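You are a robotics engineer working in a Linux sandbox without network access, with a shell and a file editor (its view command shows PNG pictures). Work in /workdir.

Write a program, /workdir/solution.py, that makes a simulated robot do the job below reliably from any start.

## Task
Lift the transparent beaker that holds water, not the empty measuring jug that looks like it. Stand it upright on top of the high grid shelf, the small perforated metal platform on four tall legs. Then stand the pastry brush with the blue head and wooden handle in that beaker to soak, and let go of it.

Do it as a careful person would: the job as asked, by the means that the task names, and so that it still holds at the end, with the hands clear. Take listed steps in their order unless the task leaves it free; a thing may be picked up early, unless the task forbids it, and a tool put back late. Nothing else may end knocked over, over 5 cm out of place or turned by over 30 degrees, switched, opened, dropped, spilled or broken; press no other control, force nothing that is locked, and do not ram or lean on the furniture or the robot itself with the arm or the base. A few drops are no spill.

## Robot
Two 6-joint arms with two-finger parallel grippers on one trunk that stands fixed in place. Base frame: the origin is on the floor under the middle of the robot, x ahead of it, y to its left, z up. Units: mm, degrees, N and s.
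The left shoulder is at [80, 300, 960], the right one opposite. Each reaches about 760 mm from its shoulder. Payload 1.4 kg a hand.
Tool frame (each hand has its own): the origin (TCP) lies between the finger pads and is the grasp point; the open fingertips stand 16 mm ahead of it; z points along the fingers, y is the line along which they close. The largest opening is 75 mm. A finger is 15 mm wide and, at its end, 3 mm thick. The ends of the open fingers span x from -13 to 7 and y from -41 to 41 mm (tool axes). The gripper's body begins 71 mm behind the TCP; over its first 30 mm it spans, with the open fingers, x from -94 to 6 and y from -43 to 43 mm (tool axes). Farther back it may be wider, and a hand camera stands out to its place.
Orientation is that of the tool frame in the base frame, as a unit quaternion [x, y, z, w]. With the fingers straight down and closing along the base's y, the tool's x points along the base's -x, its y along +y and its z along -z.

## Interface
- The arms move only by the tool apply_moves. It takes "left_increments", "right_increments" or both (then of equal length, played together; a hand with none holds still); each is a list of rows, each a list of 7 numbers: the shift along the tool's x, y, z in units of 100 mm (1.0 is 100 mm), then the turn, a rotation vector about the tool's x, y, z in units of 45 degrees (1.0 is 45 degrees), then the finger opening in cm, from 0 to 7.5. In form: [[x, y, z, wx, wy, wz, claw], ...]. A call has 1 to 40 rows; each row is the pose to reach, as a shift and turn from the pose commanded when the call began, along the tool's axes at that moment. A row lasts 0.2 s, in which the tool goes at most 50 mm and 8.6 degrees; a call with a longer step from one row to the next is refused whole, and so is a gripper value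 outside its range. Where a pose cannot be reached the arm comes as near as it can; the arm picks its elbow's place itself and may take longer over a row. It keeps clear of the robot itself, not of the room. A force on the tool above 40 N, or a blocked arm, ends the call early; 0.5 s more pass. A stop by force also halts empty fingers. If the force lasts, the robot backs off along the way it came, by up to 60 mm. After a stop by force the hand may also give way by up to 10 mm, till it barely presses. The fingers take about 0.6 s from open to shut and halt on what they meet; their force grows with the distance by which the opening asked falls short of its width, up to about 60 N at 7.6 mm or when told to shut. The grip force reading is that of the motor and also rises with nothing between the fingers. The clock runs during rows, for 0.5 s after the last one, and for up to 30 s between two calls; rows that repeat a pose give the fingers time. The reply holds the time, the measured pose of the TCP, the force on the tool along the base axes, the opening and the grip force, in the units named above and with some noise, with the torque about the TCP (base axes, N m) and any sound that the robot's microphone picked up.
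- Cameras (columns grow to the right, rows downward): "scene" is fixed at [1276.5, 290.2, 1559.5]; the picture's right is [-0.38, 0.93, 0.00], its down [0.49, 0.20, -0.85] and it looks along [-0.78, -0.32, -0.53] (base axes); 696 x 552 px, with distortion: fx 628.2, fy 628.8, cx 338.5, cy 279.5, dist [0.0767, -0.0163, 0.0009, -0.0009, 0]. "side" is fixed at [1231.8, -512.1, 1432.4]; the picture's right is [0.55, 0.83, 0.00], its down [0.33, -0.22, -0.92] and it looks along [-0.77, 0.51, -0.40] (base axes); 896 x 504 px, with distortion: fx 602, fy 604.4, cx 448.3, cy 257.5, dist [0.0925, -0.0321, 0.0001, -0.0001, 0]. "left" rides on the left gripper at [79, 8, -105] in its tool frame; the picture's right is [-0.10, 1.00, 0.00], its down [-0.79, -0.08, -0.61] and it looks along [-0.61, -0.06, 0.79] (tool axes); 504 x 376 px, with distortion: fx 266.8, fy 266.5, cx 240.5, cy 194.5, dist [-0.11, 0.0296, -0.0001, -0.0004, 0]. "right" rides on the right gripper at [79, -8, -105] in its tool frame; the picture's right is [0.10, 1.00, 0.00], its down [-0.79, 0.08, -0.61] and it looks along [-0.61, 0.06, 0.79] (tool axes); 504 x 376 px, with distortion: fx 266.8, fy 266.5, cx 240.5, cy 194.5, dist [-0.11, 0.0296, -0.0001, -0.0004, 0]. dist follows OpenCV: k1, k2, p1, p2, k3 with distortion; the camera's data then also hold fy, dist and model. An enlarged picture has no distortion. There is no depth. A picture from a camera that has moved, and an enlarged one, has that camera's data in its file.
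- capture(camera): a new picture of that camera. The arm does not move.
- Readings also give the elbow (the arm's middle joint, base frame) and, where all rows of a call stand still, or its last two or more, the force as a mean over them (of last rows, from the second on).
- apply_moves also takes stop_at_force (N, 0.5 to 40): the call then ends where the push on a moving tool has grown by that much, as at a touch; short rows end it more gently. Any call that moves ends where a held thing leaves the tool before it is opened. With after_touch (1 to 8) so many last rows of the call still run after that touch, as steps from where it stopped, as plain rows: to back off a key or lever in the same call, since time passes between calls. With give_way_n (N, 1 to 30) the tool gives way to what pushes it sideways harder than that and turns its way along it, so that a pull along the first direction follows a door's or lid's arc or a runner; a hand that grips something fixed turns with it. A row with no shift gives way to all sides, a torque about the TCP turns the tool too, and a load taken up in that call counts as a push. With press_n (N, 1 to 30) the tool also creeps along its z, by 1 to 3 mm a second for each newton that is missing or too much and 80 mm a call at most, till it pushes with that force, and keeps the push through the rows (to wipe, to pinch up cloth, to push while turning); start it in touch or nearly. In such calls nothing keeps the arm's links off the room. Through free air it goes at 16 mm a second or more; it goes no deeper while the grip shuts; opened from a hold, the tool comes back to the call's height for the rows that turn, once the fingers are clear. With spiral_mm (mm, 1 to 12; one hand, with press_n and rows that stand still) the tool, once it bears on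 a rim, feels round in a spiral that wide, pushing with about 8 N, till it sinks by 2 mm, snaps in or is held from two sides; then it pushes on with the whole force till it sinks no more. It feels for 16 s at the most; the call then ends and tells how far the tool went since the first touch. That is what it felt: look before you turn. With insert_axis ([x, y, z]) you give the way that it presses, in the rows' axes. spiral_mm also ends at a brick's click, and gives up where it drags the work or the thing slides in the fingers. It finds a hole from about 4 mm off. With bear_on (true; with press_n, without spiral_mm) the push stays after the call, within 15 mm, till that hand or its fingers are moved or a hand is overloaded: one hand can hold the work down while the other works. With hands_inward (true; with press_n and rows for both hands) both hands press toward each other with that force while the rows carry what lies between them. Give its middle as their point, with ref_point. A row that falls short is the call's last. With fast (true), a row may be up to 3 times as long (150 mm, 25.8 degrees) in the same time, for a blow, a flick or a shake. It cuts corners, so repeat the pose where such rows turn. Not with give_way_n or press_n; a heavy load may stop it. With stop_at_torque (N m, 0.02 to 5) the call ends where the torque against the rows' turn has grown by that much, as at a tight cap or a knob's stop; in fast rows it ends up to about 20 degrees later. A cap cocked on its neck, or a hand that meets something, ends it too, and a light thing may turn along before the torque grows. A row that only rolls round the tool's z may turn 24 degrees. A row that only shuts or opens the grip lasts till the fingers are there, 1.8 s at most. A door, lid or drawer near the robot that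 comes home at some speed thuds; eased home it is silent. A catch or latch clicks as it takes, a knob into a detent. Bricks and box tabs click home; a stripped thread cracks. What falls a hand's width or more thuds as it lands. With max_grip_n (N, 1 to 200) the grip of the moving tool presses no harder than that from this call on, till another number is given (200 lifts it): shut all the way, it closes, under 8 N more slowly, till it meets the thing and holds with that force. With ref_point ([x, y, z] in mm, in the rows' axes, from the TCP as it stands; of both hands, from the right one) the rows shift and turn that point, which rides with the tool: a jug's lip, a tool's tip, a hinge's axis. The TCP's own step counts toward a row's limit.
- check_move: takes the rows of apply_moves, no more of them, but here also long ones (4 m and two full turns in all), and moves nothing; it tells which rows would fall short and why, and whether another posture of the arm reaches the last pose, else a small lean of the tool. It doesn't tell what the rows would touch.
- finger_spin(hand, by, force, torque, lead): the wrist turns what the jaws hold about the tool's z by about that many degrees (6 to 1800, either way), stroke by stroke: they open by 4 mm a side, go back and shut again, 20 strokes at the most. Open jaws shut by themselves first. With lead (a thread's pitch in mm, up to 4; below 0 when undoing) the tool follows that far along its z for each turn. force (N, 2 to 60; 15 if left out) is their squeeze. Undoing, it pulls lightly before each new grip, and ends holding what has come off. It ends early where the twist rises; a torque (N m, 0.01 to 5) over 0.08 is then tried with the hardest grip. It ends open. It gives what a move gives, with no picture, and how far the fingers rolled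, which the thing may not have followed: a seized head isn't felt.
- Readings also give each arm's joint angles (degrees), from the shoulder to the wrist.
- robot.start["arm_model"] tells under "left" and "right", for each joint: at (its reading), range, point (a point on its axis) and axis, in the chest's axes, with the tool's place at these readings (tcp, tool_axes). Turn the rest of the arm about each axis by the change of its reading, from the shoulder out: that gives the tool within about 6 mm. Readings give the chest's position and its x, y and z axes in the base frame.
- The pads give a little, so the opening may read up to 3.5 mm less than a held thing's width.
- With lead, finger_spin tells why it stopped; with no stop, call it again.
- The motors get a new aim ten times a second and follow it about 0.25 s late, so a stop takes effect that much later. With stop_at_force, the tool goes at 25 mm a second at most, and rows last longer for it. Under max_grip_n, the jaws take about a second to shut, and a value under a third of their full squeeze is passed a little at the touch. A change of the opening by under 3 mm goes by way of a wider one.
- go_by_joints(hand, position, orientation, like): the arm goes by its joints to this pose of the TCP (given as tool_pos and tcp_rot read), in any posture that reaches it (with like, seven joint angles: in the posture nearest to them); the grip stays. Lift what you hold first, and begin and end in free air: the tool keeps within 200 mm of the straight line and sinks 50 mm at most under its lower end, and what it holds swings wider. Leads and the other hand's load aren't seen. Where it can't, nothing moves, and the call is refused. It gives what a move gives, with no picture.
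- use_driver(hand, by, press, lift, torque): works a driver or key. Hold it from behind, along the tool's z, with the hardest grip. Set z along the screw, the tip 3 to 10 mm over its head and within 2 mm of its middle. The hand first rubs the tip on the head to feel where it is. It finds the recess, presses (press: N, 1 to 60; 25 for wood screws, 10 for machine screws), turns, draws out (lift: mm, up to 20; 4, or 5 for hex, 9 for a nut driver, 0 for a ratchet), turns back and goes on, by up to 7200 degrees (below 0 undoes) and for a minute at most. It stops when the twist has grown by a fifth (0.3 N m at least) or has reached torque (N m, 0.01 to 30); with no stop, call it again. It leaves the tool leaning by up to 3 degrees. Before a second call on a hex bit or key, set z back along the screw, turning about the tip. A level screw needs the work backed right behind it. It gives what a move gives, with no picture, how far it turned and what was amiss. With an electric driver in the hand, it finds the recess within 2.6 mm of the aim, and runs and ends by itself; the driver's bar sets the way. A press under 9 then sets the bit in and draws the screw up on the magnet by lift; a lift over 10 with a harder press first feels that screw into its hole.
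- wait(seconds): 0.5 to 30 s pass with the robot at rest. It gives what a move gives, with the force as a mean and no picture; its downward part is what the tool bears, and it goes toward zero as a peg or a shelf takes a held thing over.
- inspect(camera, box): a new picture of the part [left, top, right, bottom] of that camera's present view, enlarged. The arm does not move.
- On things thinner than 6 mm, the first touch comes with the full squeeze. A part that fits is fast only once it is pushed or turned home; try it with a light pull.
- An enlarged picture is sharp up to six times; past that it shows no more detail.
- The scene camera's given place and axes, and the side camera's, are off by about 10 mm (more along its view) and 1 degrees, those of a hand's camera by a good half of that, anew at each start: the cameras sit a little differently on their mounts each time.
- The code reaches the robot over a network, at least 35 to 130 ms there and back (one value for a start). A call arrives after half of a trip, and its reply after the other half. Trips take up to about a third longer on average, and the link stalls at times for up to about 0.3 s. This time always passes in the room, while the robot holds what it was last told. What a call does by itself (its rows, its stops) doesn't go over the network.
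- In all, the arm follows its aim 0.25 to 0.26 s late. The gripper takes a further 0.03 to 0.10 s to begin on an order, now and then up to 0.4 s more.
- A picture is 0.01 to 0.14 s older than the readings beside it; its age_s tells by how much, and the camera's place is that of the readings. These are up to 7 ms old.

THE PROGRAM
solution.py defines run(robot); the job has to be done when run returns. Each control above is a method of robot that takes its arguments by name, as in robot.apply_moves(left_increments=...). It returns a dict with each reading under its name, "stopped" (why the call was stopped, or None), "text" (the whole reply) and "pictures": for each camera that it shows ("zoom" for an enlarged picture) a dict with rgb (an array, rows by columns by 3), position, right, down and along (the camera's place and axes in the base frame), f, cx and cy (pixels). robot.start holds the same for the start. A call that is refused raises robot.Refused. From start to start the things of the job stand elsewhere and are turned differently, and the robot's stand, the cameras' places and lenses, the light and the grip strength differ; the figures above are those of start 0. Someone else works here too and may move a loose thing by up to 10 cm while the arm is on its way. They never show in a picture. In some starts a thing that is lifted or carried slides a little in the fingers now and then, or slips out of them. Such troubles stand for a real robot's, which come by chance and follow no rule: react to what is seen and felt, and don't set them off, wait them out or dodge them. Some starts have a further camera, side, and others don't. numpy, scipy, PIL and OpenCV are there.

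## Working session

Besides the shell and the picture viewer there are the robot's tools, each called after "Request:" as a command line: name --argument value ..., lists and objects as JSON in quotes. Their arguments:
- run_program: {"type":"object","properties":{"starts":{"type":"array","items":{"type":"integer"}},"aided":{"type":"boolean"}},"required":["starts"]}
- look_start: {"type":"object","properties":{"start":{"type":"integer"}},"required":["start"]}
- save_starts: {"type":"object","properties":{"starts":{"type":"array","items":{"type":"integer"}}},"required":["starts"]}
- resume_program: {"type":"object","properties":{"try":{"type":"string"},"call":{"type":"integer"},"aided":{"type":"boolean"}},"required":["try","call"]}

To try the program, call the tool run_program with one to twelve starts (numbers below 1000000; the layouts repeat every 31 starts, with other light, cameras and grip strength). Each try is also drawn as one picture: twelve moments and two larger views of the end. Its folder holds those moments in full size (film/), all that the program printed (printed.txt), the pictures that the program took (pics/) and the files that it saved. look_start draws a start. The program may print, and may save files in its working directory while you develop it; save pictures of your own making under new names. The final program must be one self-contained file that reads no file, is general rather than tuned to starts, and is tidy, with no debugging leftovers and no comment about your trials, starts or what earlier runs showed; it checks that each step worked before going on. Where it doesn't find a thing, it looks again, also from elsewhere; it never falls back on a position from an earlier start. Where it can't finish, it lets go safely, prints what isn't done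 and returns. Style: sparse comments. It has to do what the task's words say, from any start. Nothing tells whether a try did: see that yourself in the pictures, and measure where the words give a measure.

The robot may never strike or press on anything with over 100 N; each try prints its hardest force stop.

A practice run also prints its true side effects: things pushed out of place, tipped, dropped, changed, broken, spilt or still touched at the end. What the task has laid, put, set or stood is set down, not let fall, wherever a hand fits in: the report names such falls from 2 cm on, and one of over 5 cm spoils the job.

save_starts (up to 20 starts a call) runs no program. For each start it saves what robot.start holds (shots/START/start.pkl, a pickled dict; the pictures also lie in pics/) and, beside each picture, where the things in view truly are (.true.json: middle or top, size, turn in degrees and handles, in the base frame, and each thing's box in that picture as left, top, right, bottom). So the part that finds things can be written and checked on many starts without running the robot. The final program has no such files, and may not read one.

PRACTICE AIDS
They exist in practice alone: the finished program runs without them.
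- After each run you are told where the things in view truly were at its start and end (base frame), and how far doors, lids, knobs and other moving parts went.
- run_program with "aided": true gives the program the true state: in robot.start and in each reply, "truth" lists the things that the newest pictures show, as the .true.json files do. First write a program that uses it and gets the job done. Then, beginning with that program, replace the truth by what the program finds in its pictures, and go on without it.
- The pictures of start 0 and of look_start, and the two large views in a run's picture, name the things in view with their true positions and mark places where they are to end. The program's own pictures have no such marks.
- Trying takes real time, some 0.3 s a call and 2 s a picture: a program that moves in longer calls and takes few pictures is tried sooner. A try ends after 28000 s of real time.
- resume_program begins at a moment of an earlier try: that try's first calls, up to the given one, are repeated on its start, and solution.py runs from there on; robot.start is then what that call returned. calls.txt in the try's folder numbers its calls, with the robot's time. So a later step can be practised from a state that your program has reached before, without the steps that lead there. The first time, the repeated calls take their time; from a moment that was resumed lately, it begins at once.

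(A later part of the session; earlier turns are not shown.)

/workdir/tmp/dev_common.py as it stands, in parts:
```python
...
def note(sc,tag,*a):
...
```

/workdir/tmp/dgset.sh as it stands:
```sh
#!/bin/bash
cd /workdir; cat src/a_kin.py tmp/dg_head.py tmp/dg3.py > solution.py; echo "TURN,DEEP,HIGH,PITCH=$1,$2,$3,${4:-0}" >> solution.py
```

```bash
cd /workdir && cat src/a_kin.py src/b_vis.py
```

```text
"""Stands the beaker of water on the high grid shelf, then stands the pastry brush in it."""
from contextlib import contextmanager
from types import SimpleNamespace

import cv2
import numpy as np
from scipy import ndimage
from scipy.optimize import least_squares
from scipy.spatial import cKDTree
from scipy.spatial.distance import cdist
from scipy.spatial.transform import Rotation

UP = np.array([0., 0., 1.])
HANDS = ('left', 'right')


class Trouble(Exception):
    """A step did not work."""


@contextmanager
def reported():
    """Prints the trouble of a step, and goes on after it."""
    try:
        yield
    except Trouble as trouble:
        print(trouble)


# ---------------------------------------------------------------- geometry

def length(v):
    return np.linalg.norm(v, axis=-1)


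def unit(v):
    return np.asarray(v, float) / np.maximum(length(v), 1e-9)[..., None]


def dot(a, b):
    return (a * b).sum(-1)


def apply(R, v):
    return (R @ np.asarray(v, float)[..., None])[..., 0]


def inverse(R):
    return np.swapaxes(R, -1, -2)


def rotv(v):
    v = np.asarray(v, float)
    return Rotation.from_rotvec(v.reshape(-1, 3)).as_matrix().reshape(v.shape + (3,))


def logm(R):
    return Rotation.from_matrix(R.reshape(-1, 3, 3)).as_rotvec().reshape(R.shape[:-1])


def spin(axis, deg):
    return rotv(np.asarray(axis, float) * np.radians(deg)[..., None])


def angle(a, b):
    return np.degrees(np.arccos(np.clip(dot(unit(a), unit(b)), -1, 1)))


def heading(deg):
    a = np.radians(deg)
    return np.stack([np.cos(a), np.sin(a), 0 * a], -1)


def bearing(v):
    return np.degrees(np.arctan2(v[..., 1], v[..., 0]))


def wrap(value, period=360.):
    return (value + period / 2) % period - period / 2


def combos(*values):
    return [v.ravel().astype(float) for v in np.meshgrid(*values, indexing='ij')]


def rows(table, indices, **more):
    """Picks single entries out of a table of equally long columns."""
    return [SimpleNamespace(**{name: column[k] for name, column in vars(table).items()}, **more) for k in indices]


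def tool_rot(yaw, pitch, roll=0.):
    """Fingers point to heading yaw, pitch degrees below level; roll 0 has the camera underneath."""
    yaw, pitch, roll = np.broadcast_arrays(*[np.asarray(v, float) for v in (yaw, pitch, roll)])
    p, r = np.radians(pitch)[..., None], np.radians(roll)[..., None]
    z, y = heading(yaw) * np.cos(p) - UP * np.sin(p), heading(yaw + 90)
    x = np.cross(y, z) * np.cos(r) + y * np.sin(r)
    return np.stack([x, np.cross(z, x), z], -1)


# ---------------------------------------------------------------- the arms' build

BASE = {'left': np.array([60., 300., 960.]), 'right': np.array([60., -300., 960.])}
UPPER, FORE, BEND, WRIST = 264., 252.2, 13.77, 74.
REACH_OUT = np.array([44., 0., 166.7])
Q_LOW = np.array([-100., -60., 26., -83., -82., -106.])
Q_HIGH = np.array([100., 110., 150., 83., 82., 106.])
LINK_KG = np.array([1.47, .98, .47, .4, .7])


def ik(hand, p, R, straightest=18.):
    """Joint angles for a tool pose; if it lies too far, for the nearest one with the elbow at that angle."""
    w = p - R @ REACH_OUT - BASE[hand]
    a = bearing(w)
    e, n, z = heading(a), heading(a + 90), R[..., 2]
    s = (np.arctan2(dot(z, e), z[..., 2]) + np.pi / 2) % (2 * np.pi) - np.pi / 2
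    x0 = np.cross(n, e * np.sin(s)[..., None] + UP * np.cos(s)[..., None])
    q5 = np.arcsin(np.clip(dot(z, n), -1, 1))
    q6 = np.arctan2(dot(np.cross(x0, R[..., 0]), z), dot(x0, R[..., 0]))
    r, h = dot(w, e) - 20 - WRIST * np.sin(s), w[..., 2] - WRIST * np.cos(s)
    bend = np.arccos(np.clip((r * r + h * h - UPPER ** 2 - FORE ** 2) / (2 * UPPER * FORE), -1, 1))
    bend = np.maximum(bend, np.radians(straightest - BEND))
    q2 = np.arctan2(r, h) - np.arctan2(FORE * np.sin(bend), UPPER + FORE * np.cos(bend))
    q3 = bend + np.radians(BEND)
    return np.degrees(np.stack([np.radians(a), q2, q3, s - q2 - q3, q5, q6], -1))


def chain(hand, q):
    q = np.asarray(q, float)
    e, n, t = heading(q[..., 0]), heading(q[..., 0] + 90), np.radians(q)[..., None]

    def way(a):
        return e * np.sin(a) + UP * np.cos(a)

    shoulder = BASE[hand] + 20 * e
    elbow = shoulder + UPPER * way(t[..., 1, :])
    knuckle = elbow + FORE * way(t[..., 1, :] + t[..., 2, :] - np.radians(BEND))
    d = way(t[..., 1, :] + t[..., 2, :] + t[..., 3, :])
    z, x0 = d * np.cos(t[..., 4, :]) + n * np.sin(t[..., 4, :]), np.cross(n, d)
    x = x0 * np.cos(t[..., 5, :]) + np.cross(z, x0) * np.sin(t[..., 5, :])
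    R = np.stack([x, np.cross(z, x), z], -1)
    wrist = knuckle + WRIST * d
    return dict(shoulder=shoulder, elbow=elbow, knuckle=knuckle, wrist=wrist, n=n, x0=x0, R=R,
                p=wrist + R @ REACH_OUT)


def fk(hand, q):
    c = chain(hand, q)
    return c['p'], c['R']


def slack(q):
    """Degrees left to the nearest joint limit."""
    return np.minimum(q - Q_LOW, Q_HIGH - q).min(-1)


def torques(hand, q, kg=0., at=(0., 0., 0.), links=LINK_KG):
    """What the arm's weight and a load at a point of the tool frame put on the joints, in N m."""
    c = chain(hand, q)
    R, wrist = c['R'], c['wrist']
    weights = [(c['shoulder'] + c['elbow']) / 2, (c['elbow'] + c['knuckle']) / 2,
               (c['knuckle'] + wrist) / 2 - 20 * c['x0'], wrist + 10 * R[..., 2], wrist + R @ [3., 0., 80.],
               c['p'] + R @ np.asarray(at, float)]
    masses = np.r_[links, kg]
    joints = [(c['shoulder'], c['n']), (c['elbow'], c['n']), (c['knuckle'], c['n']), (wrist, -c['x0']),
              (wrist, R[..., 2])]
    out = [0 * wrist[..., 0]]
    for j, (origin, axis) in enumerate(joints):
        lever = sum(m * (w - origin) for m, w in zip(masses[j:], weights[j:]))
        out.append(.00981 * (lever[..., 0] * axis[..., 1] - lever[..., 1] * axis[..., 0]))
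    return np.stack(out, -1)

# ---------------------------------------------------------------- pictures

PITCH, SHELF_HOLES, SHELF_HALF = 12.7, 12, 76.
SHELF_RISE, PLATE_THICK = 168., 13.


class View:
    """A picture with its camera: R holds right, down and along as columns."""

    def __init__(self, pic):
        self.rgb = np.ascontiguousarray(pic['rgb'])
        self.p = np.array(pic['position'], float)
        u, _, vt = np.linalg.svd(np.column_stack([pic['right'], pic['down'], pic['along']]))
        self.R = u @ vt
        self.f = np.array([pic['f'], pic.get('fy', pic['f'])], float)
        self.c = np.array([pic['cx'], pic['cy']], float)
        self.dist = np.array(pic.get('dist', np.zeros(5)), float)
        self.size = np.array(self.rgb.shape[1::-1])
        self.gray = cv2.cvtColor(self.rgb, cv2.COLOR_RGB2GRAY).astype(np.float32)

    def pixel(self, d):
        z = np.maximum(d[..., 2], 1e-3)
        x, y = np.clip(d[..., 0] / z, -3, 3), np.clip(d[..., 1] / z, -3, 3)
        k1, k2, p1, p2, _ = self.dist
        r = np.minimum(x * x + y * y, 2.)
        g = 1 + k1 * r + k2 * r * r
        return np.stack([x * g + 2 * p1 * x * y + p2 * (r + 2 * x * x),
                         y * g + p1 * (r + 2 * y * y) + 2 * p2 * x * y], -1) * self.f + self.c

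    def project(self, P):
        return self.pixel((np.asarray(P, float) - self.p) @ self.R)

    def normal(self, uv):
        n = (np.asarray(uv, float).reshape(-1, 1, 2) - self.c) / self.f
        return cv2.undistortPointsIter(n, np.eye(3), self.dist, None, None, (3, 20, 1e-6)).reshape(-1, 2)

    def rays(self, uv):
        n = self.normal(uv)
        return unit(np.c_[n, np.ones(len(n))] @ self.R.T)

    def on_level(self, uv, z):
        d = self.rays(uv)
        return self.p + d * ((z - self.p[2]) / np.minimum(d[:, 2:], -1e-3))

    def holds(self, uv, margin=0):
        return ((uv >= margin) & (uv <= self.size - 1 - margin)).all(-1)


def sample(img, uv):
    flat = np.ascontiguousarray(uv.reshape(-1, 2), np.float32)
    flat = np.resize(flat, (-(-len(flat) // 4096), 4096, 2))
    out = cv2.remap(img, flat, None, cv2.INTER_LINEAR, borderMode=cv2.BORDER_REPLICATE)
    return out.reshape((-1,) + img.shape[2:])[:uv.size // 2].reshape(uv.shape[:-1] + img.shape[2:])


def peak(profile, offsets):
    """Place and height of each row's maximum, between the samples."""
    k = np.clip(profile.argmax(1), 1, len(offsets) - 2)
    a, b, c = (profile[np.arange(len(k)), k + i] for i in (-1, 0, 1))
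    shift = np.clip((a - c) / np.minimum(2 * (a - 2 * b + c), -1e-9), -1, 1)
    return offsets[k] + shift * (offsets[1] - offsets[0]), b


def find_holes(view, size, dark):
    img = cv2.GaussianBlur(cv2.resize(view.rgb, None, fx=2, fy=2, interpolation=cv2.INTER_CUBIC), (0, 0), 1)
    if dark:
        img = cv2.cvtColor(img, cv2.COLOR_RGB2GRAY)
        kernel = cv2.getStructuringElement(cv2.MORPH_ELLIPSE, (size, size))
        ground = cv2.morphologyEx(img, cv2.MORPH_CLOSE, kernel).astype(np.float32)
        d = (ground - img) / (ground + 10) / 2
    else:
        ground = cv2.medianBlur(img, size).astype(np.float32)
        d = length(img - ground) / (length(ground) + 20)
    top = cv2.dilate(d, np.ones((size // 2 | 1, size // 2 | 1)))
    _, _, st, mid = cv2.connectedComponentsWithStats(((d > .06) & (d > .5 * top)).astype(np.uint8))
    ok = (st[:, 4] >= size * size / 60) & (st[:, 4] < size * size) & (st[:, 4] > .3 * st[:, 2] * st[:, 3])
    return (mid[ok] + .5) / 2 - .5


class Grid:
    """A level patch of perforation: its axes and one point of it in the camera's frame."""

    def __init__(self, view, cells, seen, flat):
        A = np.linalg.lstsq(np.c_[cells, np.ones(len(cells))], flat, rcond=None)[0]
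        quarter = np.round(np.arctan2(A[0, 1] - A[1, 0], A[0, 0] + A[1, 1]) / (np.pi / 2))
        cells = np.round(cells @ spin(UP, 90 * quarter)[:2, :2].T).astype(int)
        cells -= cells.min(0)
        n = SHELF_HOLES
        count = np.zeros(cells.max(0) + 2 * n + 1)
        count[tuple((cells + n).T)] = 1
        count = ndimage.uniform_filter(count, n, mode='constant') * n * n
        second, best = np.sort(count.ravel())[-2:]
        self.whole = best > 100 and best - second > 3.5 and best > .88 * len(cells)
        if self.whole:
            cells = cells - (np.array(np.unravel_index(count.argmax(), count.shape)) - n - .5)
            keep = np.abs(cells).max(1) < n / 2
            cells, seen, flat = cells[keep], seen[keep], flat[keep]
        else:
            cells = cells - np.round(cells.mean(0))
        self.points = X = np.c_[cells * PITCH, np.zeros(len(cells))]
        height = PITCH / np.sqrt(abs(np.linalg.det(A[:2])))

        def misfit(v):
            d = (X + v[3:]) @ (rotv(v[:3]) @ view.R)
            return ((d[:, :2] / d[:, 2:] - seen) * view.f).ravel()

        fit = least_squares(misfit, np.r_[0, 0, 0, (flat * height - X[:, :2]).mean(0), -height],
                            loss='cauchy', f_scale=.3, x_scale=[.01] * 3 + [3] * 3)
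        self.axes = (rotv(fit.x[:3]) @ view.R).T
        self.spot = self.axes @ fit.x[3:]
        self.rms = np.sqrt(np.mean(fit.fun ** 2))
        self.doubt = np.degrees(np.sqrt(np.diag(np.linalg.pinv(fit.jac.T @ fit.jac))[:3])) * self.rms


def find_grids(view, size=17, dark=True, least=45):
    uv = find_holes(view, size, dark)
    if len(uv) >= least:
        uv = uv[view.rays(uv)[:, 2] < -.12]
    if len(uv) < least:
        return []
    d, seen = view.rays(uv), view.normal(uv)
    flat = d[:, :2] / -d[:, 2:]
    tree, used, grids = cKDTree(flat), np.zeros(len(uv), bool), []
    seed = np.array([(i, j) for i in (-1, 0, 1) for j in (-1, 0, 1)], float)
    near = tree.query(flat, 7)[1]
    for i in np.argsort(d[:, 2]):
        if used[i]:
            continue
        steps = flat[near[i, 1:]] - flat[i]
        a, across = steps[0], steps[0, ::-1] * [-1, 1]
        b = steps[np.argmin(length(steps - across))]
        miss, members = tree.query(flat[i] + seed @ np.array([a, b]))
        if length(b - across) > .6 * length(a) or miss.max() > .22 * length(a) or used[members].any():
            continue
        cells = seed
        for _ in range(14):
            H = cv2.findHomography(seen[members], cells)[0]
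            if H is None:
                break
            exact = cv2.perspectiveTransform(seen[None], H)[0]
            whole = np.round(exact)
            fits = (length(exact - whole) < .14) & ~used
            fits[fits] = cKDTree(cells).query(whole[fits], p=np.inf)[0] <= 2
            grew = fits.sum() > len(members)
            if fits.sum() >= 9:
                cells, members = whole[fits], np.flatnonzero(fits)
            if not grew:
                break
        inner = cKDTree(cells).query_ball_point(cells, 1.5, return_length=True) >= 4
        cells, members = cells[inner], members[inner]
        if len(members) >= least:
            used[members] = True
            grids.append(Grid(view, cells, seen[members], flat[members]))
    return grids


# Outline of the fully open left gripper in its tool frame; the right one is its mirror image.
FINGER_OUT = np.array([[6, 41.3, 10], [6, 42.7, 2], [6, 44.2, -6], [6, 46.2, -14], [6, 49.5, -22],
                       [6, 52.9, -30], [6, 56.3, -38]])
FINGER_IN = np.array([[-10, 38.3, 13], [-16, 38.7, 8], [-22, 38.9, 2], [-28, 39.4, -4], [-34, 39.9, -10],
                      [-42, 40.5, -19]])


def fit_mount(view, hand):
    """How far a hand's camera, placed in the tool frame, sits off, from where it sees the open fingers."""
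    def both(one, slide):
        return np.r_[one, one * [1, -1, 1], slide] * [1, 1 if hand == 'left' else -1, 1]

    P = both(np.r_[FINGER_OUT, FINGER_IN, [[6, 39.5, 15.6]]], [[6, y, -63.8] for y in (24, 18, 12)])
    out = both(np.r_[[[0, 1, 0]] * 7, [[0, -1, 0]] * 6, [[.79, 0, .61]]], [[0, 0, 1]] * 3)
    along = unit(both(np.r_[np.gradient(FINGER_OUT, axis=0), np.gradient(FINGER_IN, axis=0), [[0, 1, 0]]],
                      [[0, 1, 0]] * 3))
    warm = np.sqrt(np.maximum(view.rgb.astype(np.float32) @ np.float32([.6, .6, -.7]), 1))
    uv = view.project(P)
    n = unit(view.project(P + .1 * along) - uv)[:, ::-1] * [1, -1]
    n *= np.sign(dot(n, view.project(P + .1 * out) - uv))[:, None]
    shifts = np.mgrid[-13:13.1:1, -13:13.1:1, -27:27.1:2].reshape(3, -1).T @ view.R.T
    uv, soft = view.project(P - shifts[:, None]), cv2.GaussianBlur(warm, (0, 0), 1.2)
    x = shifts[np.tanh((sample(soft, uv + 2 * n) - sample(soft, uv - 2 * n)) / 1.5).sum(1).argmax()]
    soft = cv2.GaussianBlur(warm, (0, 0), .8)
    for reach in (5, 4, 3):
        t, uv = np.arange(-reach, reach + .1, .5), view.project(P - x)
        line = uv[:, None] + n[:, None] * t[:, None]
        d, height = peak(sample(soft, line + .7 * n[:, None]) - sample(soft, line - .7 * n[:, None]), t)
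        fit = least_squares(lambda x: (dot(view.project(P - x) - uv, n) - d) * (height > .15), x,
                            loss='cauchy', f_scale=reach / 4)
        x = fit.x
    return x, np.mean((np.abs(fit.fun) < 1.5) & (height > .15))
```

```bash
cd /workdir && cat src/g_match.py src/h_survey.py; awk 'length>120{print FILENAME": "FNR": "length}' src/[a-x]_*.py; python -m pyflakes --version; python -m pycodestyle --version
```

```text
# ---------------------------------------------------------------- telling things in pictures

def prepare(view, hand, lens):
    """Adds the maps that the matching reads: the run of lines, log brightness and tints, and what the hand hides."""
    img = cv2.GaussianBlur(np.log(view.rgb.astype(np.float32) + 15), (0, 0), .7)
    fine = img - cv2.GaussianBlur(img, (0, 0), 4)
    gx, gy = cv2.Sobel(fine, -1, 1, 0) / 8, cv2.Sobel(fine, -1, 0, 1) / 8
    tensor = cv2.GaussianBlur(np.dstack([dot(gx, gx) - dot(gy, gy), 2 * dot(gx, gy), dot(gx, gx) + dot(gy, gy)]),
                              (0, 0), 1.1)
    norm = .65 * tensor[..., 2] + .45 * cv2.GaussianBlur(tensor[..., 2], (0, 0), 3.5)
    view.run = tensor[..., :2] / (norm + 3 * np.percentile(norm, 15) + 1e-4)[..., None]
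    red = img[..., 0] - img[..., 1]
    view.bright, view.blue, view.wood = img.mean(-1), img[..., 2] - img[..., :2].max(-1), np.minimum(red, 1.2 - 2 * red)
    view.free = np.ones(view.bright.shape, np.float32)
    tool = tool_balls(hand, view.opening)[:FINGERS]
    corners = tool[:, None, :3] + tool[:, None, 3:] * np.r_[np.eye(3), -np.eye(3)]
    for finger in lens.project(corners).reshape(2, -1, 2):
        cv2.fillConvexPoly(view.free, cv2.convexHull(finger.astype(np.int32)), 0)
    view.free[int(lens.project([6, 0, -60])[1]):] = 0
    view.free[[0, -1]] = view.free[:, [0, -1]] = 0


def line_match(view, p, R, points, ways):
    """Per placing of a thing: how well lines of the picture run along its curves, and the share in sight."""
    P = p[:, None] + points @ inverse(R)
    uv = view.project(P)
    t = unit(view.project(P + .5 * ways @ inverse(R)) - uv)
    run, seen = sample(view.run, uv), sample(view.free, uv)
    score = run[..., 0] * (t[..., 1] ** 2 - t[..., 0] ** 2) - run[..., 1] * 2 * t[..., 0] * t[..., 1]
    return np.array([(score * seen).mean(1), seen.mean(1)])


def circle_match(view, p, R, radius, height, gap=0):
    turns = np.arange(gap + 2.5, 360 - gap, 5)
    return line_match(view, p, R, ring(radius, height, turns), heading(turns + 90))


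def side_match(view, p, R):
    eye = apply(inverse(R), view.p - p)
    flare = (Beaker.RIM - Beaker.FOOT) / Beaker.HEIGHT
    half = np.degrees(np.arccos(np.clip((Beaker.FOOT + flare * eye[:, 2]) / length(eye[:, :2]), -1, 1)))
    side, height = combos([-1, 1], np.arange(8, 105, 6))
    out = heading(bearing(eye)[:, None] + side * half[:, None])
    return line_match(view, p, R, out * (Beaker.wall(height) - 1)[:, None] + height[:, None] * UP, UP + flare * out)


def handle_match(view, p, R, blur=2.):
    """The same for the black handle, by the contrast across its outline."""
    axis = np.array([-Beaker.HANDLE, 0, 0])
    eye = apply(inverse(R), view.p - p) - axis
    side, height = combos([-1, 1], np.linspace(24, 98, 8))
    side, height = np.r_[side, [-.4, .4] * 2], np.r_[height, 18, 18, 104, 104]
    end = np.r_[[0] * 16, -1, -1, 1, 1][:, None]
    centre = axis + height[:, None] * UP
    ray = unit(centre - axis - eye[:, None])
    across = unit(np.cross(ray, UP))
    upward = np.cross(across, ray)
    edge = centre + Beaker.ROD * (side[:, None] * across + .6 * end * np.abs(ray[..., 2:]) * upward)
    out = np.where(end, end * upward, side[:, None] * across)
    uv = view.project(p[:, None] + np.stack([edge + blur * out, edge - blur * out, edge - 7 * out]) @ inverse(R))
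    outer, inner, core = sample(view.bright, uv)
    seen = sample(view.free, uv[0])
    score = np.tanh((outer - np.maximum(inner, (inner + core) / 2)) / .3)
    return np.array([(score * seen).mean(1), seen.mean(1)])


def beaker_match(view, p, R, blur=2.5):
    """Evidence for beakers so placed: near 0 where they would be out of sight, below 0 where they are missing."""
    grip = np.array([-Beaker.HANDLE, 0, 60])
    line = grip + unit(apply(inverse(R), view.p - p) - grip)[:, None] * np.arange(30, 130, 16)[:, None]
    behind = (from_post(line, 0 * UP, Beaker.RIM, Beaker.HEIGHT) < 3).any(1)
    parts = [(np.where(behind, .5, 1), .4, handle_match(view, p, R, blur)),
             (1.5, .25, circle_match(view, p, R, 54.5, 108.5, 25)), (.6, .25, side_match(view, p, R))]
    return sum(weight * (score - chance * seen) for weight, chance, (score, seen) in parts)


def hanging_match(view, p, R, blur=1.5):
    """The same for a lifted beaker, whose foot shows too."""
    score, seen = circle_match(view, p, R, 41.5, 1.5)
    return beaker_match(view, p, R, blur) + .6 * (score - .25 * seen)


def shows_water(views, beaker):
    """Whether a level line stands out in the lower part of the beaker."""
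    p, R = beaker.p[None], beaker.R[None]
    score, seen = np.transpose([sum(circle_match(view, p, R, Beaker.wall(z) - 2, z)[:, 0] for view in views)
                                for z in range(10, 68, 2)])
    score = score / (seen + .2)
    return (score[3:-3] - (score[:-6] + score[6:]) / 2).max() > .08


def brush_match(view, p, R, blur=2.):
    """Evidence for brushes so placed, from the outlines of the blue head and the reddish handle."""
    eye, (along, across, _) = apply(inverse(R), view.p - p)[:, None], np.eye(3)

    def facing(way, places, middle):
        side, place = combos([-1, 1], places)
        centres = middle + place[:, None] * way
        return centres, side[:, None] * unit(np.cross(way, centres - eye))

    def contrast(tint, edge, out):
        uv = view.project(p[:, None] + np.stack([edge + blur * out, edge - blur * out, edge - 5 * out]) @ inverse(R))
        outer, inner, core = sample(tint, uv)
        return (inner + core) / 2 - outer, core, sample(view.free, uv[0])

    half, total = np.array([Brush.HEAD, Brush.WIDE, Brush.THICK]) / 2, 0
    for way, places, weight in ((along, np.linspace(-24, 24, 6), .7), (across, np.linspace(-12, 12, 4), .6)):
        centres, out = facing(way, places, half * along)
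        step, core, seen = contrast(view.blue, centres + half * np.tanh(6 * out) * (1 - way), out)
        total += weight * ((np.tanh(np.minimum(step / .25, (core + .03) / .08).clip(0)) - .3) * seen).mean(1)
    centres, out = facing(along, np.linspace(66, 196, 16), 0)
    half = np.outer(Brush.width(centres[:, 0]), across) / 2 + 4.5 * UP
    edge = centres + half * unit(half * out)
    step, core, seen = contrast(view.wood, edge, out)
    total += .8 * ((np.tanh(np.minimum(step, core - .08) / .06) - .3) * seen).mean(1)
    total += .8 * (line_match(view, p, R, edge, along[None])[0] - .2 * seen.mean(1))
    return total * np.minimum(450 / length(eye[:, 0]), 1)


def ratings(match, views, thing):
    return np.array([match(view, thing.p[None], thing.R[None])[0] for view in views])


def refine(rate, thing, shift, turn, pivot=(0., 0., 0.), axes=np.eye(3)):
    """The best rated pose near the thing's own; shift and turn tell how far that may be off, about the pivot."""
    rng, spread, pivot = np.random.default_rng(0), np.r_[shift, turn], thing.at(pivot)

    def posed(x):
        R = rotv(np.radians(x[..., 3:] * spread[3:]) @ axes.T)
        return pivot + x[..., :3] * spread[:3] @ axes.T + R @ (thing.p - pivot), R @ thing.R

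    x, scatter = np.zeros(6), np.eye(6) * 1.3
    for count in (900, 400, 300, 300, 200, 200):
        tries = x + rng.normal(size=(count, 6)) @ scatter
        best = tries[np.argsort(.018 * dot(tries, tries) - rate(*posed(tries)))[:16]]
        x, scatter = best.mean(0), np.linalg.cholesky(1.5 * np.cov(best.T) + .1 * scatter.T @ scatter).T
    return type(thing)(*posed(x))


def distinct(points, scores, apart, count):
    """Indices of the best scores whose points lie apart."""
    order, kept = np.argsort(-scores), []
    while len(order) and len(kept) < count:
        kept.append(order[0])
        order = order[length(points[order] - points[order[0]]) > apart]
    return kept


def search_beaker(views, feet):
    """The likeliest beaker whose handle stands over one of these points."""
    def rate(p, R):
        return sum(beaker_match(view, p, R) for view in views)

    votes = np.zeros(len(feet))
    for view in views:
        uv = view.project(feet[:, None] + np.outer([35, 60, 85], UP))
        some = sample(view.bright, uv).max(1) < np.percentile(view.bright[view.free > 0], 55)
        some &= sample(view.free, uv).mean(1) > .5
        if some.any():
            score, seen = handle_match(view, feet[some] + [Beaker.HANDLE, 0, 0], np.eye(3)[None], 4.)
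            votes[some] += np.maximum(score - .4 * seen, 0)
    R = np.tile(spin(UP, np.arange(0, 360, 3)), (10, 1, 1))
    p = np.repeat(feet[distinct(feet, votes, 12, 10)], 120, 0) + Beaker.HANDLE * R[..., 0]
    found = [refine(rate, Beaker(p[k], R[k]), [3, 3, 1], [0, 0, 3]) for k in distinct(p, rate(p, R), 12, 3)]
    return max(found, key=lambda beaker: beaker.rated(rate))


def search_hanging(views, beaker, p, R, round_grip):
    """The beaker in a hand that has this pose; it may have slid down and, about a round grip, swung and turned."""
    def rate(p, R, blur=1.5):
        return sum(hanging_match(view, p, R, blur) for view in views)

    angles = (np.arange(-12, 49, 3), np.arange(-42, 43, 3)) if round_grip else ([0], [0])
    swing, turn, slide = combos(*angles, np.arange(0, 21, 5))
    sinking = R[:, 1] * np.sign(np.cross(UP, beaker.at(Beaker.MIDDLE) - p) @ R[:, 1])
    turned = spin(sinking, swing) @ spin(beaker.R[:, 2], turn)
    feet, turned = p + apply(turned, beaker.p - p - np.outer(slide, beaker.R[:, 2])), turned @ beaker.R
    odds = -np.abs(swing) / 250 - np.abs(turn) / 400 - slide / 200
    likeliest = [odds.argmax()] + distinct(np.c_[swing, turn, slide], rate(feet, turned, 3.5) + odds, 9, 7)
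    found = [refine(rate, Beaker(feet[k], turned[k]), [4, 4, 5], [3.5, 3.5, 4], (p - beaker.p) @ beaker.R)
             for k in likeliest]
    return found[np.argmax([beaker.rated(rate) for beaker in found] + odds[likeliest])]


def best_brush(views, p, R, odds, shift, turn, pivot=Brush.MIDDLE, axes=np.eye(3)):
    """Refines the likeliest of these poses and returns the best."""
    def rate(p, R, blur=2.):
        return sum(brush_match(view, p, R, blur) for view in views)

    likeliest = distinct(np.c_[p, p + Brush.LONG * R[..., 0]], rate(p, R, 3.5) + odds, 20, 4)
    found = [refine(rate, Brush(p[k], R[k]), shift, turn, pivot, R[k] @ axes) for k in likeliest]
    return found[np.argmax([brush.rated(rate) for brush in found] + (odds + 0 * p[:, 0])[likeliest])]


def search_brush(views, spots):
    """The likeliest brush that lies with its head on one of these points."""
    spots, votes = spots + Brush.THICK / 2 * UP, np.zeros(len(spots))
    for view in views:
        uv = view.project(spots[:, None, None] + np.array([ring(r, 0, np.arange(0, 360, 45)) for r in (13, 42)]))
        inner, outer = (np.clip(sample(view.blue, uv) / .1, 0, 1) * sample(view.free, uv)).mean(2).T
        votes += np.maximum(inner - outer, 0) * np.minimum(450 / length(spots - view.p), 1)
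    R = np.tile(spin(UP, np.arange(0, 360, 3)), (30, 1, 1))
    p = np.repeat(spots[distinct(spots, votes, 10, 30)], 120, 0) - Brush.HEAD / 2 * R[..., 0]
    return best_brush(views, p, R, 0, [5, 3, 2], [0, 2, 2])


def search_held(views, brush, p, R):
    """The brush in a hand that has this pose; between the pads it may have slid and turned."""
    turn, slide = combos(np.arange(-60, 61, 3), np.arange(-40, 41, 5))
    turned = spin(R[:, 1], turn)
    tips = p + apply(turned, brush.p - p + np.outer(slide, brush.R[:, 0]))
    side = unit(np.cross(brush.R[:, 0], R[:, 1]))
    axes = brush.R.T @ np.c_[brush.R[:, 0], np.cross(side, brush.R[:, 0]), side]
    return best_brush(views, tips, turned @ brush.R, -np.abs(turn) / 100 - np.abs(slide) / 150, [4, 3, 5], [12, 3, 1.5],
                      (p - brush.p) @ brush.R, axes)


def search_standing(views, beaker):
    """The likeliest brush that leans head down in the beaker."""
    side, back, across, twist = combos(np.arange(0, 360, 8), np.arange(-32, 9, 10), [-15, 0, 15], [0, 45, 90, 135])
    tips = back[:, None] * heading(side) + across[:, None] * heading(side + 90) + 8 * UP
    way = ring(Beaker.RIM - 9, Beaker.HEIGHT, side) - tips
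    R = spin(UP, bearing(way)) @ spin([0., 1, 0], angle(way, UP) - 90) @ spin([1., 0, 0], twist)
    return best_brush(views, beaker.p + tips, R, 0, [4, 4, 4], [15, 2.5, 2.5])


# ---------------------------------------------------------------- looking around

def patch(half, height=0.):
    x, y = combos([-1, 0, 1], [-1, 0, 1])
    return np.c_[half * x, half * y, np.full(9, height)]


def find_shelf(scene):
    left, right = scene.arms
    for arm, y in [(right, -200), (right, -200), (right, -80), (left, 80), (right, -360), (left, 240)] * 2:
        scene.view_from(arm, patch(110) + [600, y, 1020], far=(260, 380), earlier=scene.views)
        if scene.shelf is not None:
            return
    raise Trouble('the grid shelf was not found')


def learn_arm(scene, arm):
    """Looks at the shelf from several postures, which shows how the arm's readings err."""
    for _ in range(8):
        own = [view for view in scene.views if view.arm is arm]
        if sum(any(grid.whole for grid in view.grids) for view in own) >= 3:
            return
        scene.view_from(arm, scene.shelf.at(patch(70)), far=(190, 400), steep=(27, 85), earlier=own)
    if not arm.known:
        raise Trouble(f'the {arm.hand} camera did not see the shelf')


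def ground(scene, step, shelf=False):
    """Points of the table and the plate, and of the shelf if asked, that lie about within reach."""
    x, y, z = combos(np.arange(420, 930, step), np.arange(-600, 600, step), [0, PLATE_THICK])
    points = np.c_[x, y, z + scene.table()]
    x, y = combos(*[np.arange(-150, 151, step)] * 2)
    return np.r_[points, scene.shelf.p + np.c_[x, y, 0 * x]] if shelf else points


def find(scene, search, match, near, views=(), guess=None, steep=(20, 75), proof=None):
    """Looks around, first near the given point, until a thing has been seen well from two sides."""
    x, y = combos([580, 740], np.arange(-320, 321, 160))
    spots = np.c_[np.r_[near[0], x], np.r_[near[1], y], np.full(len(x) + 1, scene.table() + 40)]
    spots, views, aimed = list(spots[np.argsort(length(spots - spots[0]))]) * 2, list(views), []

    def best():
        thing = search(views)
        return thing, ratings(match, views, thing)

    if guess is None and views:
        guess, evidence = best()
        guess = guess if max(evidence) > .5 else None
    for turn in range(20):
        arms = scene.arms[::-1] if turn % 2 == 0 else scene.arms
        if guess is None:
            spot = spots.pop(0)
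            targets, far = patch(100) + spot, (260, 400)
        else:
            targets, far = guess.at(guess.MARKS), (190, 350)
        view = scene.view_from(arms[0], targets, far, steep, aimed) or scene.view_from(arms[1], targets, far, steep, aimed)
        if view is None:
            guess = None
            continue
        views, aimed = views[-4:] + [view], aimed + [view] if guess is not None else []
        guess, evidence = best()
        if evidence[-1] < .3 or len(aimed) > 4:
            views, aimed = [view], []
            guess, evidence = best()
        good = [rating for view, rating in zip(views, evidence) if view in aimed and rating > .5]
        if len(good) >= 2 and evidence[-1] > .5 and sum(good) > 1.7 and (proof is None or proof(aimed, guess)):
            return guess
        if max(evidence) < .5:
            guess = None
    return None
src/f_scene.py: 149: 122
src/h_survey.py: 58: 123
src/m_brush.py: 100: 124
src/m_brush.py: 118: 124
src/m_brush.py: 159: 121
python3.13: No module named pyflakes
python3.13: No module named pycodestyle
```

```bash
cd /workdir && cat > final.sh <<'EOF'
#!/bin/bash
cd /workdir; cat src/[a-x]_*.py | grep -v 'scene\.note(' > solution.py; python3 -m py_compile solution.py; wc -l solution.py
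EOF
chmod +x final.sh; ./final.sh; cat > tmp/unused.py <<'EOF'
import ast,re,collections
src=open('solution.py').read(); t=ast.parse(src)
loads=collections.Counter()
for n in ast.walk(t):
    if isinstance(n,ast.Name) and isinstance(n.ctx,ast.Load): loads[n.id]+=1
    if isinstance(n,ast.Attribute) and isinstance(n.ctx,ast.Load): loads[n.attr]+=1
for n in ast.walk(t):
    if isinstance(n,(ast.FunctionDef,ast.ClassDef)) and not loads[n.name] and not n.name.startswith('__'): print('unused def',n.name)
    if isinstance(n,ast.Name) and isinstance(n.ctx,ast.Store) and not loads[n.id] and n.id!='_': print('unused name',n.id,n.lineno)
    if isinstance(n,ast.Attribute) and isinstance(n.ctx,ast.Store) and not loads[n.attr]: print('unused attr',n.attr,n.lineno)
    if isinstance(n,ast.alias) and not loads[n.asname or n.name]: print('unused import',n.name)
for f in ast.walk(t):
    if isinstance(f,ast.FunctionDef):
        L={n.id for n in ast.walk(f) if isinstance(n,ast.Name) and isinstance(n.ctx,ast.Load)}
        S={n.id for n in ast.walk(f) if isinstance(n,ast.Name) and isinstance(n.ctx,ast.Store)}|{a.arg for a in f.args.args}
        u=S-L-{'_','self','cls'}
        if u: print('unused local',f.name,u)
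        if f.args.defaults:
            calls=[c for c in ast.walk(t) if isinstance(c,ast.Call) and (getattr(c.func,'id',None)==f.name or getattr(c.func,'attr',None)==f.name)]
            args=[a.arg for a in f.args.args if a.arg not in('self','cls')]
            for a in args[-len(f.args.defaults):]:
                i=args.index(a)
                if not any(len(c.args)>i or any(k.arg in(a,None) for k in c.keywords) or any(isinstance(x,ast.Starred) for x in c.args) for c in calls): print('default never given',f.name,a)
for i,l in enumerate(src.split('\n'),1):
    if len(l)>120: print('long',i)
EOF
python tmp/unused.py; grep -n '#' solution.py | grep -v -- '-----' 
```

```text
1914 solution.py
unused def on_level
unused def holds
unused name ARM_BALLS 375
unused attr gray 190
default never given tool_rot roll
default never given find_grids size
default never given find_grids dark
default never given find_grids least
default never given patch height
default never given comfort held
default never given holds margin
long 800
long 1157
long 1603
long 1621
long 1662
328:# Outline of the fully open left gripper in its tool frame; the right one is its mirror image.
364:# Balls (x, y, z, radius) in the tool frame; a finger's y counts from its pad.
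493:# What the readings leave out: joint offsets, base shift, base tilt, camera shift, camera turn, joint softness.
497:SAG = np.array([0., .06, .06, .35, .35, .35])  # degrees per N m that the readings do not show
498:GIVE = np.array([0., .66, .66, 3.8, 3.8, 3.8])  # degrees per N m of load that they do show
499:DRAG = np.array([.22, .68, .38, .38, .28, .28])  # degrees by which friction holds a joint back
596:            # An aim that ends far above the hand counts as a blocked arm, so at rest friction bears part of the load.
656:CLUTTER = 85.  # other things on the table stay below this height
657:ELBOW_ROOM = 20.  # the robot keeps its arms this much farther apart
668:        self.been_high = False  # whether the beaker may have got onto the shelf
669:        self.brush_spot = np.array([560., 0., 0.])  # where the brush last lay; at first, where the search begins
1176:FIRM = 4.  # the least merit of a grip that may carry the beaker to the shelf
1177:SURE = 6.5  # a grip on the handle with this score needs no better
1178:EMPTY = 1.2  # fingers that shut below this hold nothing
1179:HIGH, LOW = 55., 9.  # how far the beaker hovers over the shelf, and over the ground while it is shifted
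1189:    # The flat sides of the handle give the firmest hold.
1446:                states[passed + 2:, 2] = np.maximum(states[passed + 2:, 2], way[-2, 2] + 20)  # it may hang lower now
1473:        # The deeper the pads sit on the round wall, the farther it wedges them apart.
1509:NEAR_END = 150.  # a grip beyond this place on the handle stays above the beaker's rim
1511:WAIST = 122.  # the handle is narrowest here, so a pinch does not squeeze it along
1512:SNUG = 25.  # the grip force for the brush
1598:        score -= np.maximum(scene.shelf.p[0] - 30 - middle[:, 0], 0) / 80  # stay well over the table
```

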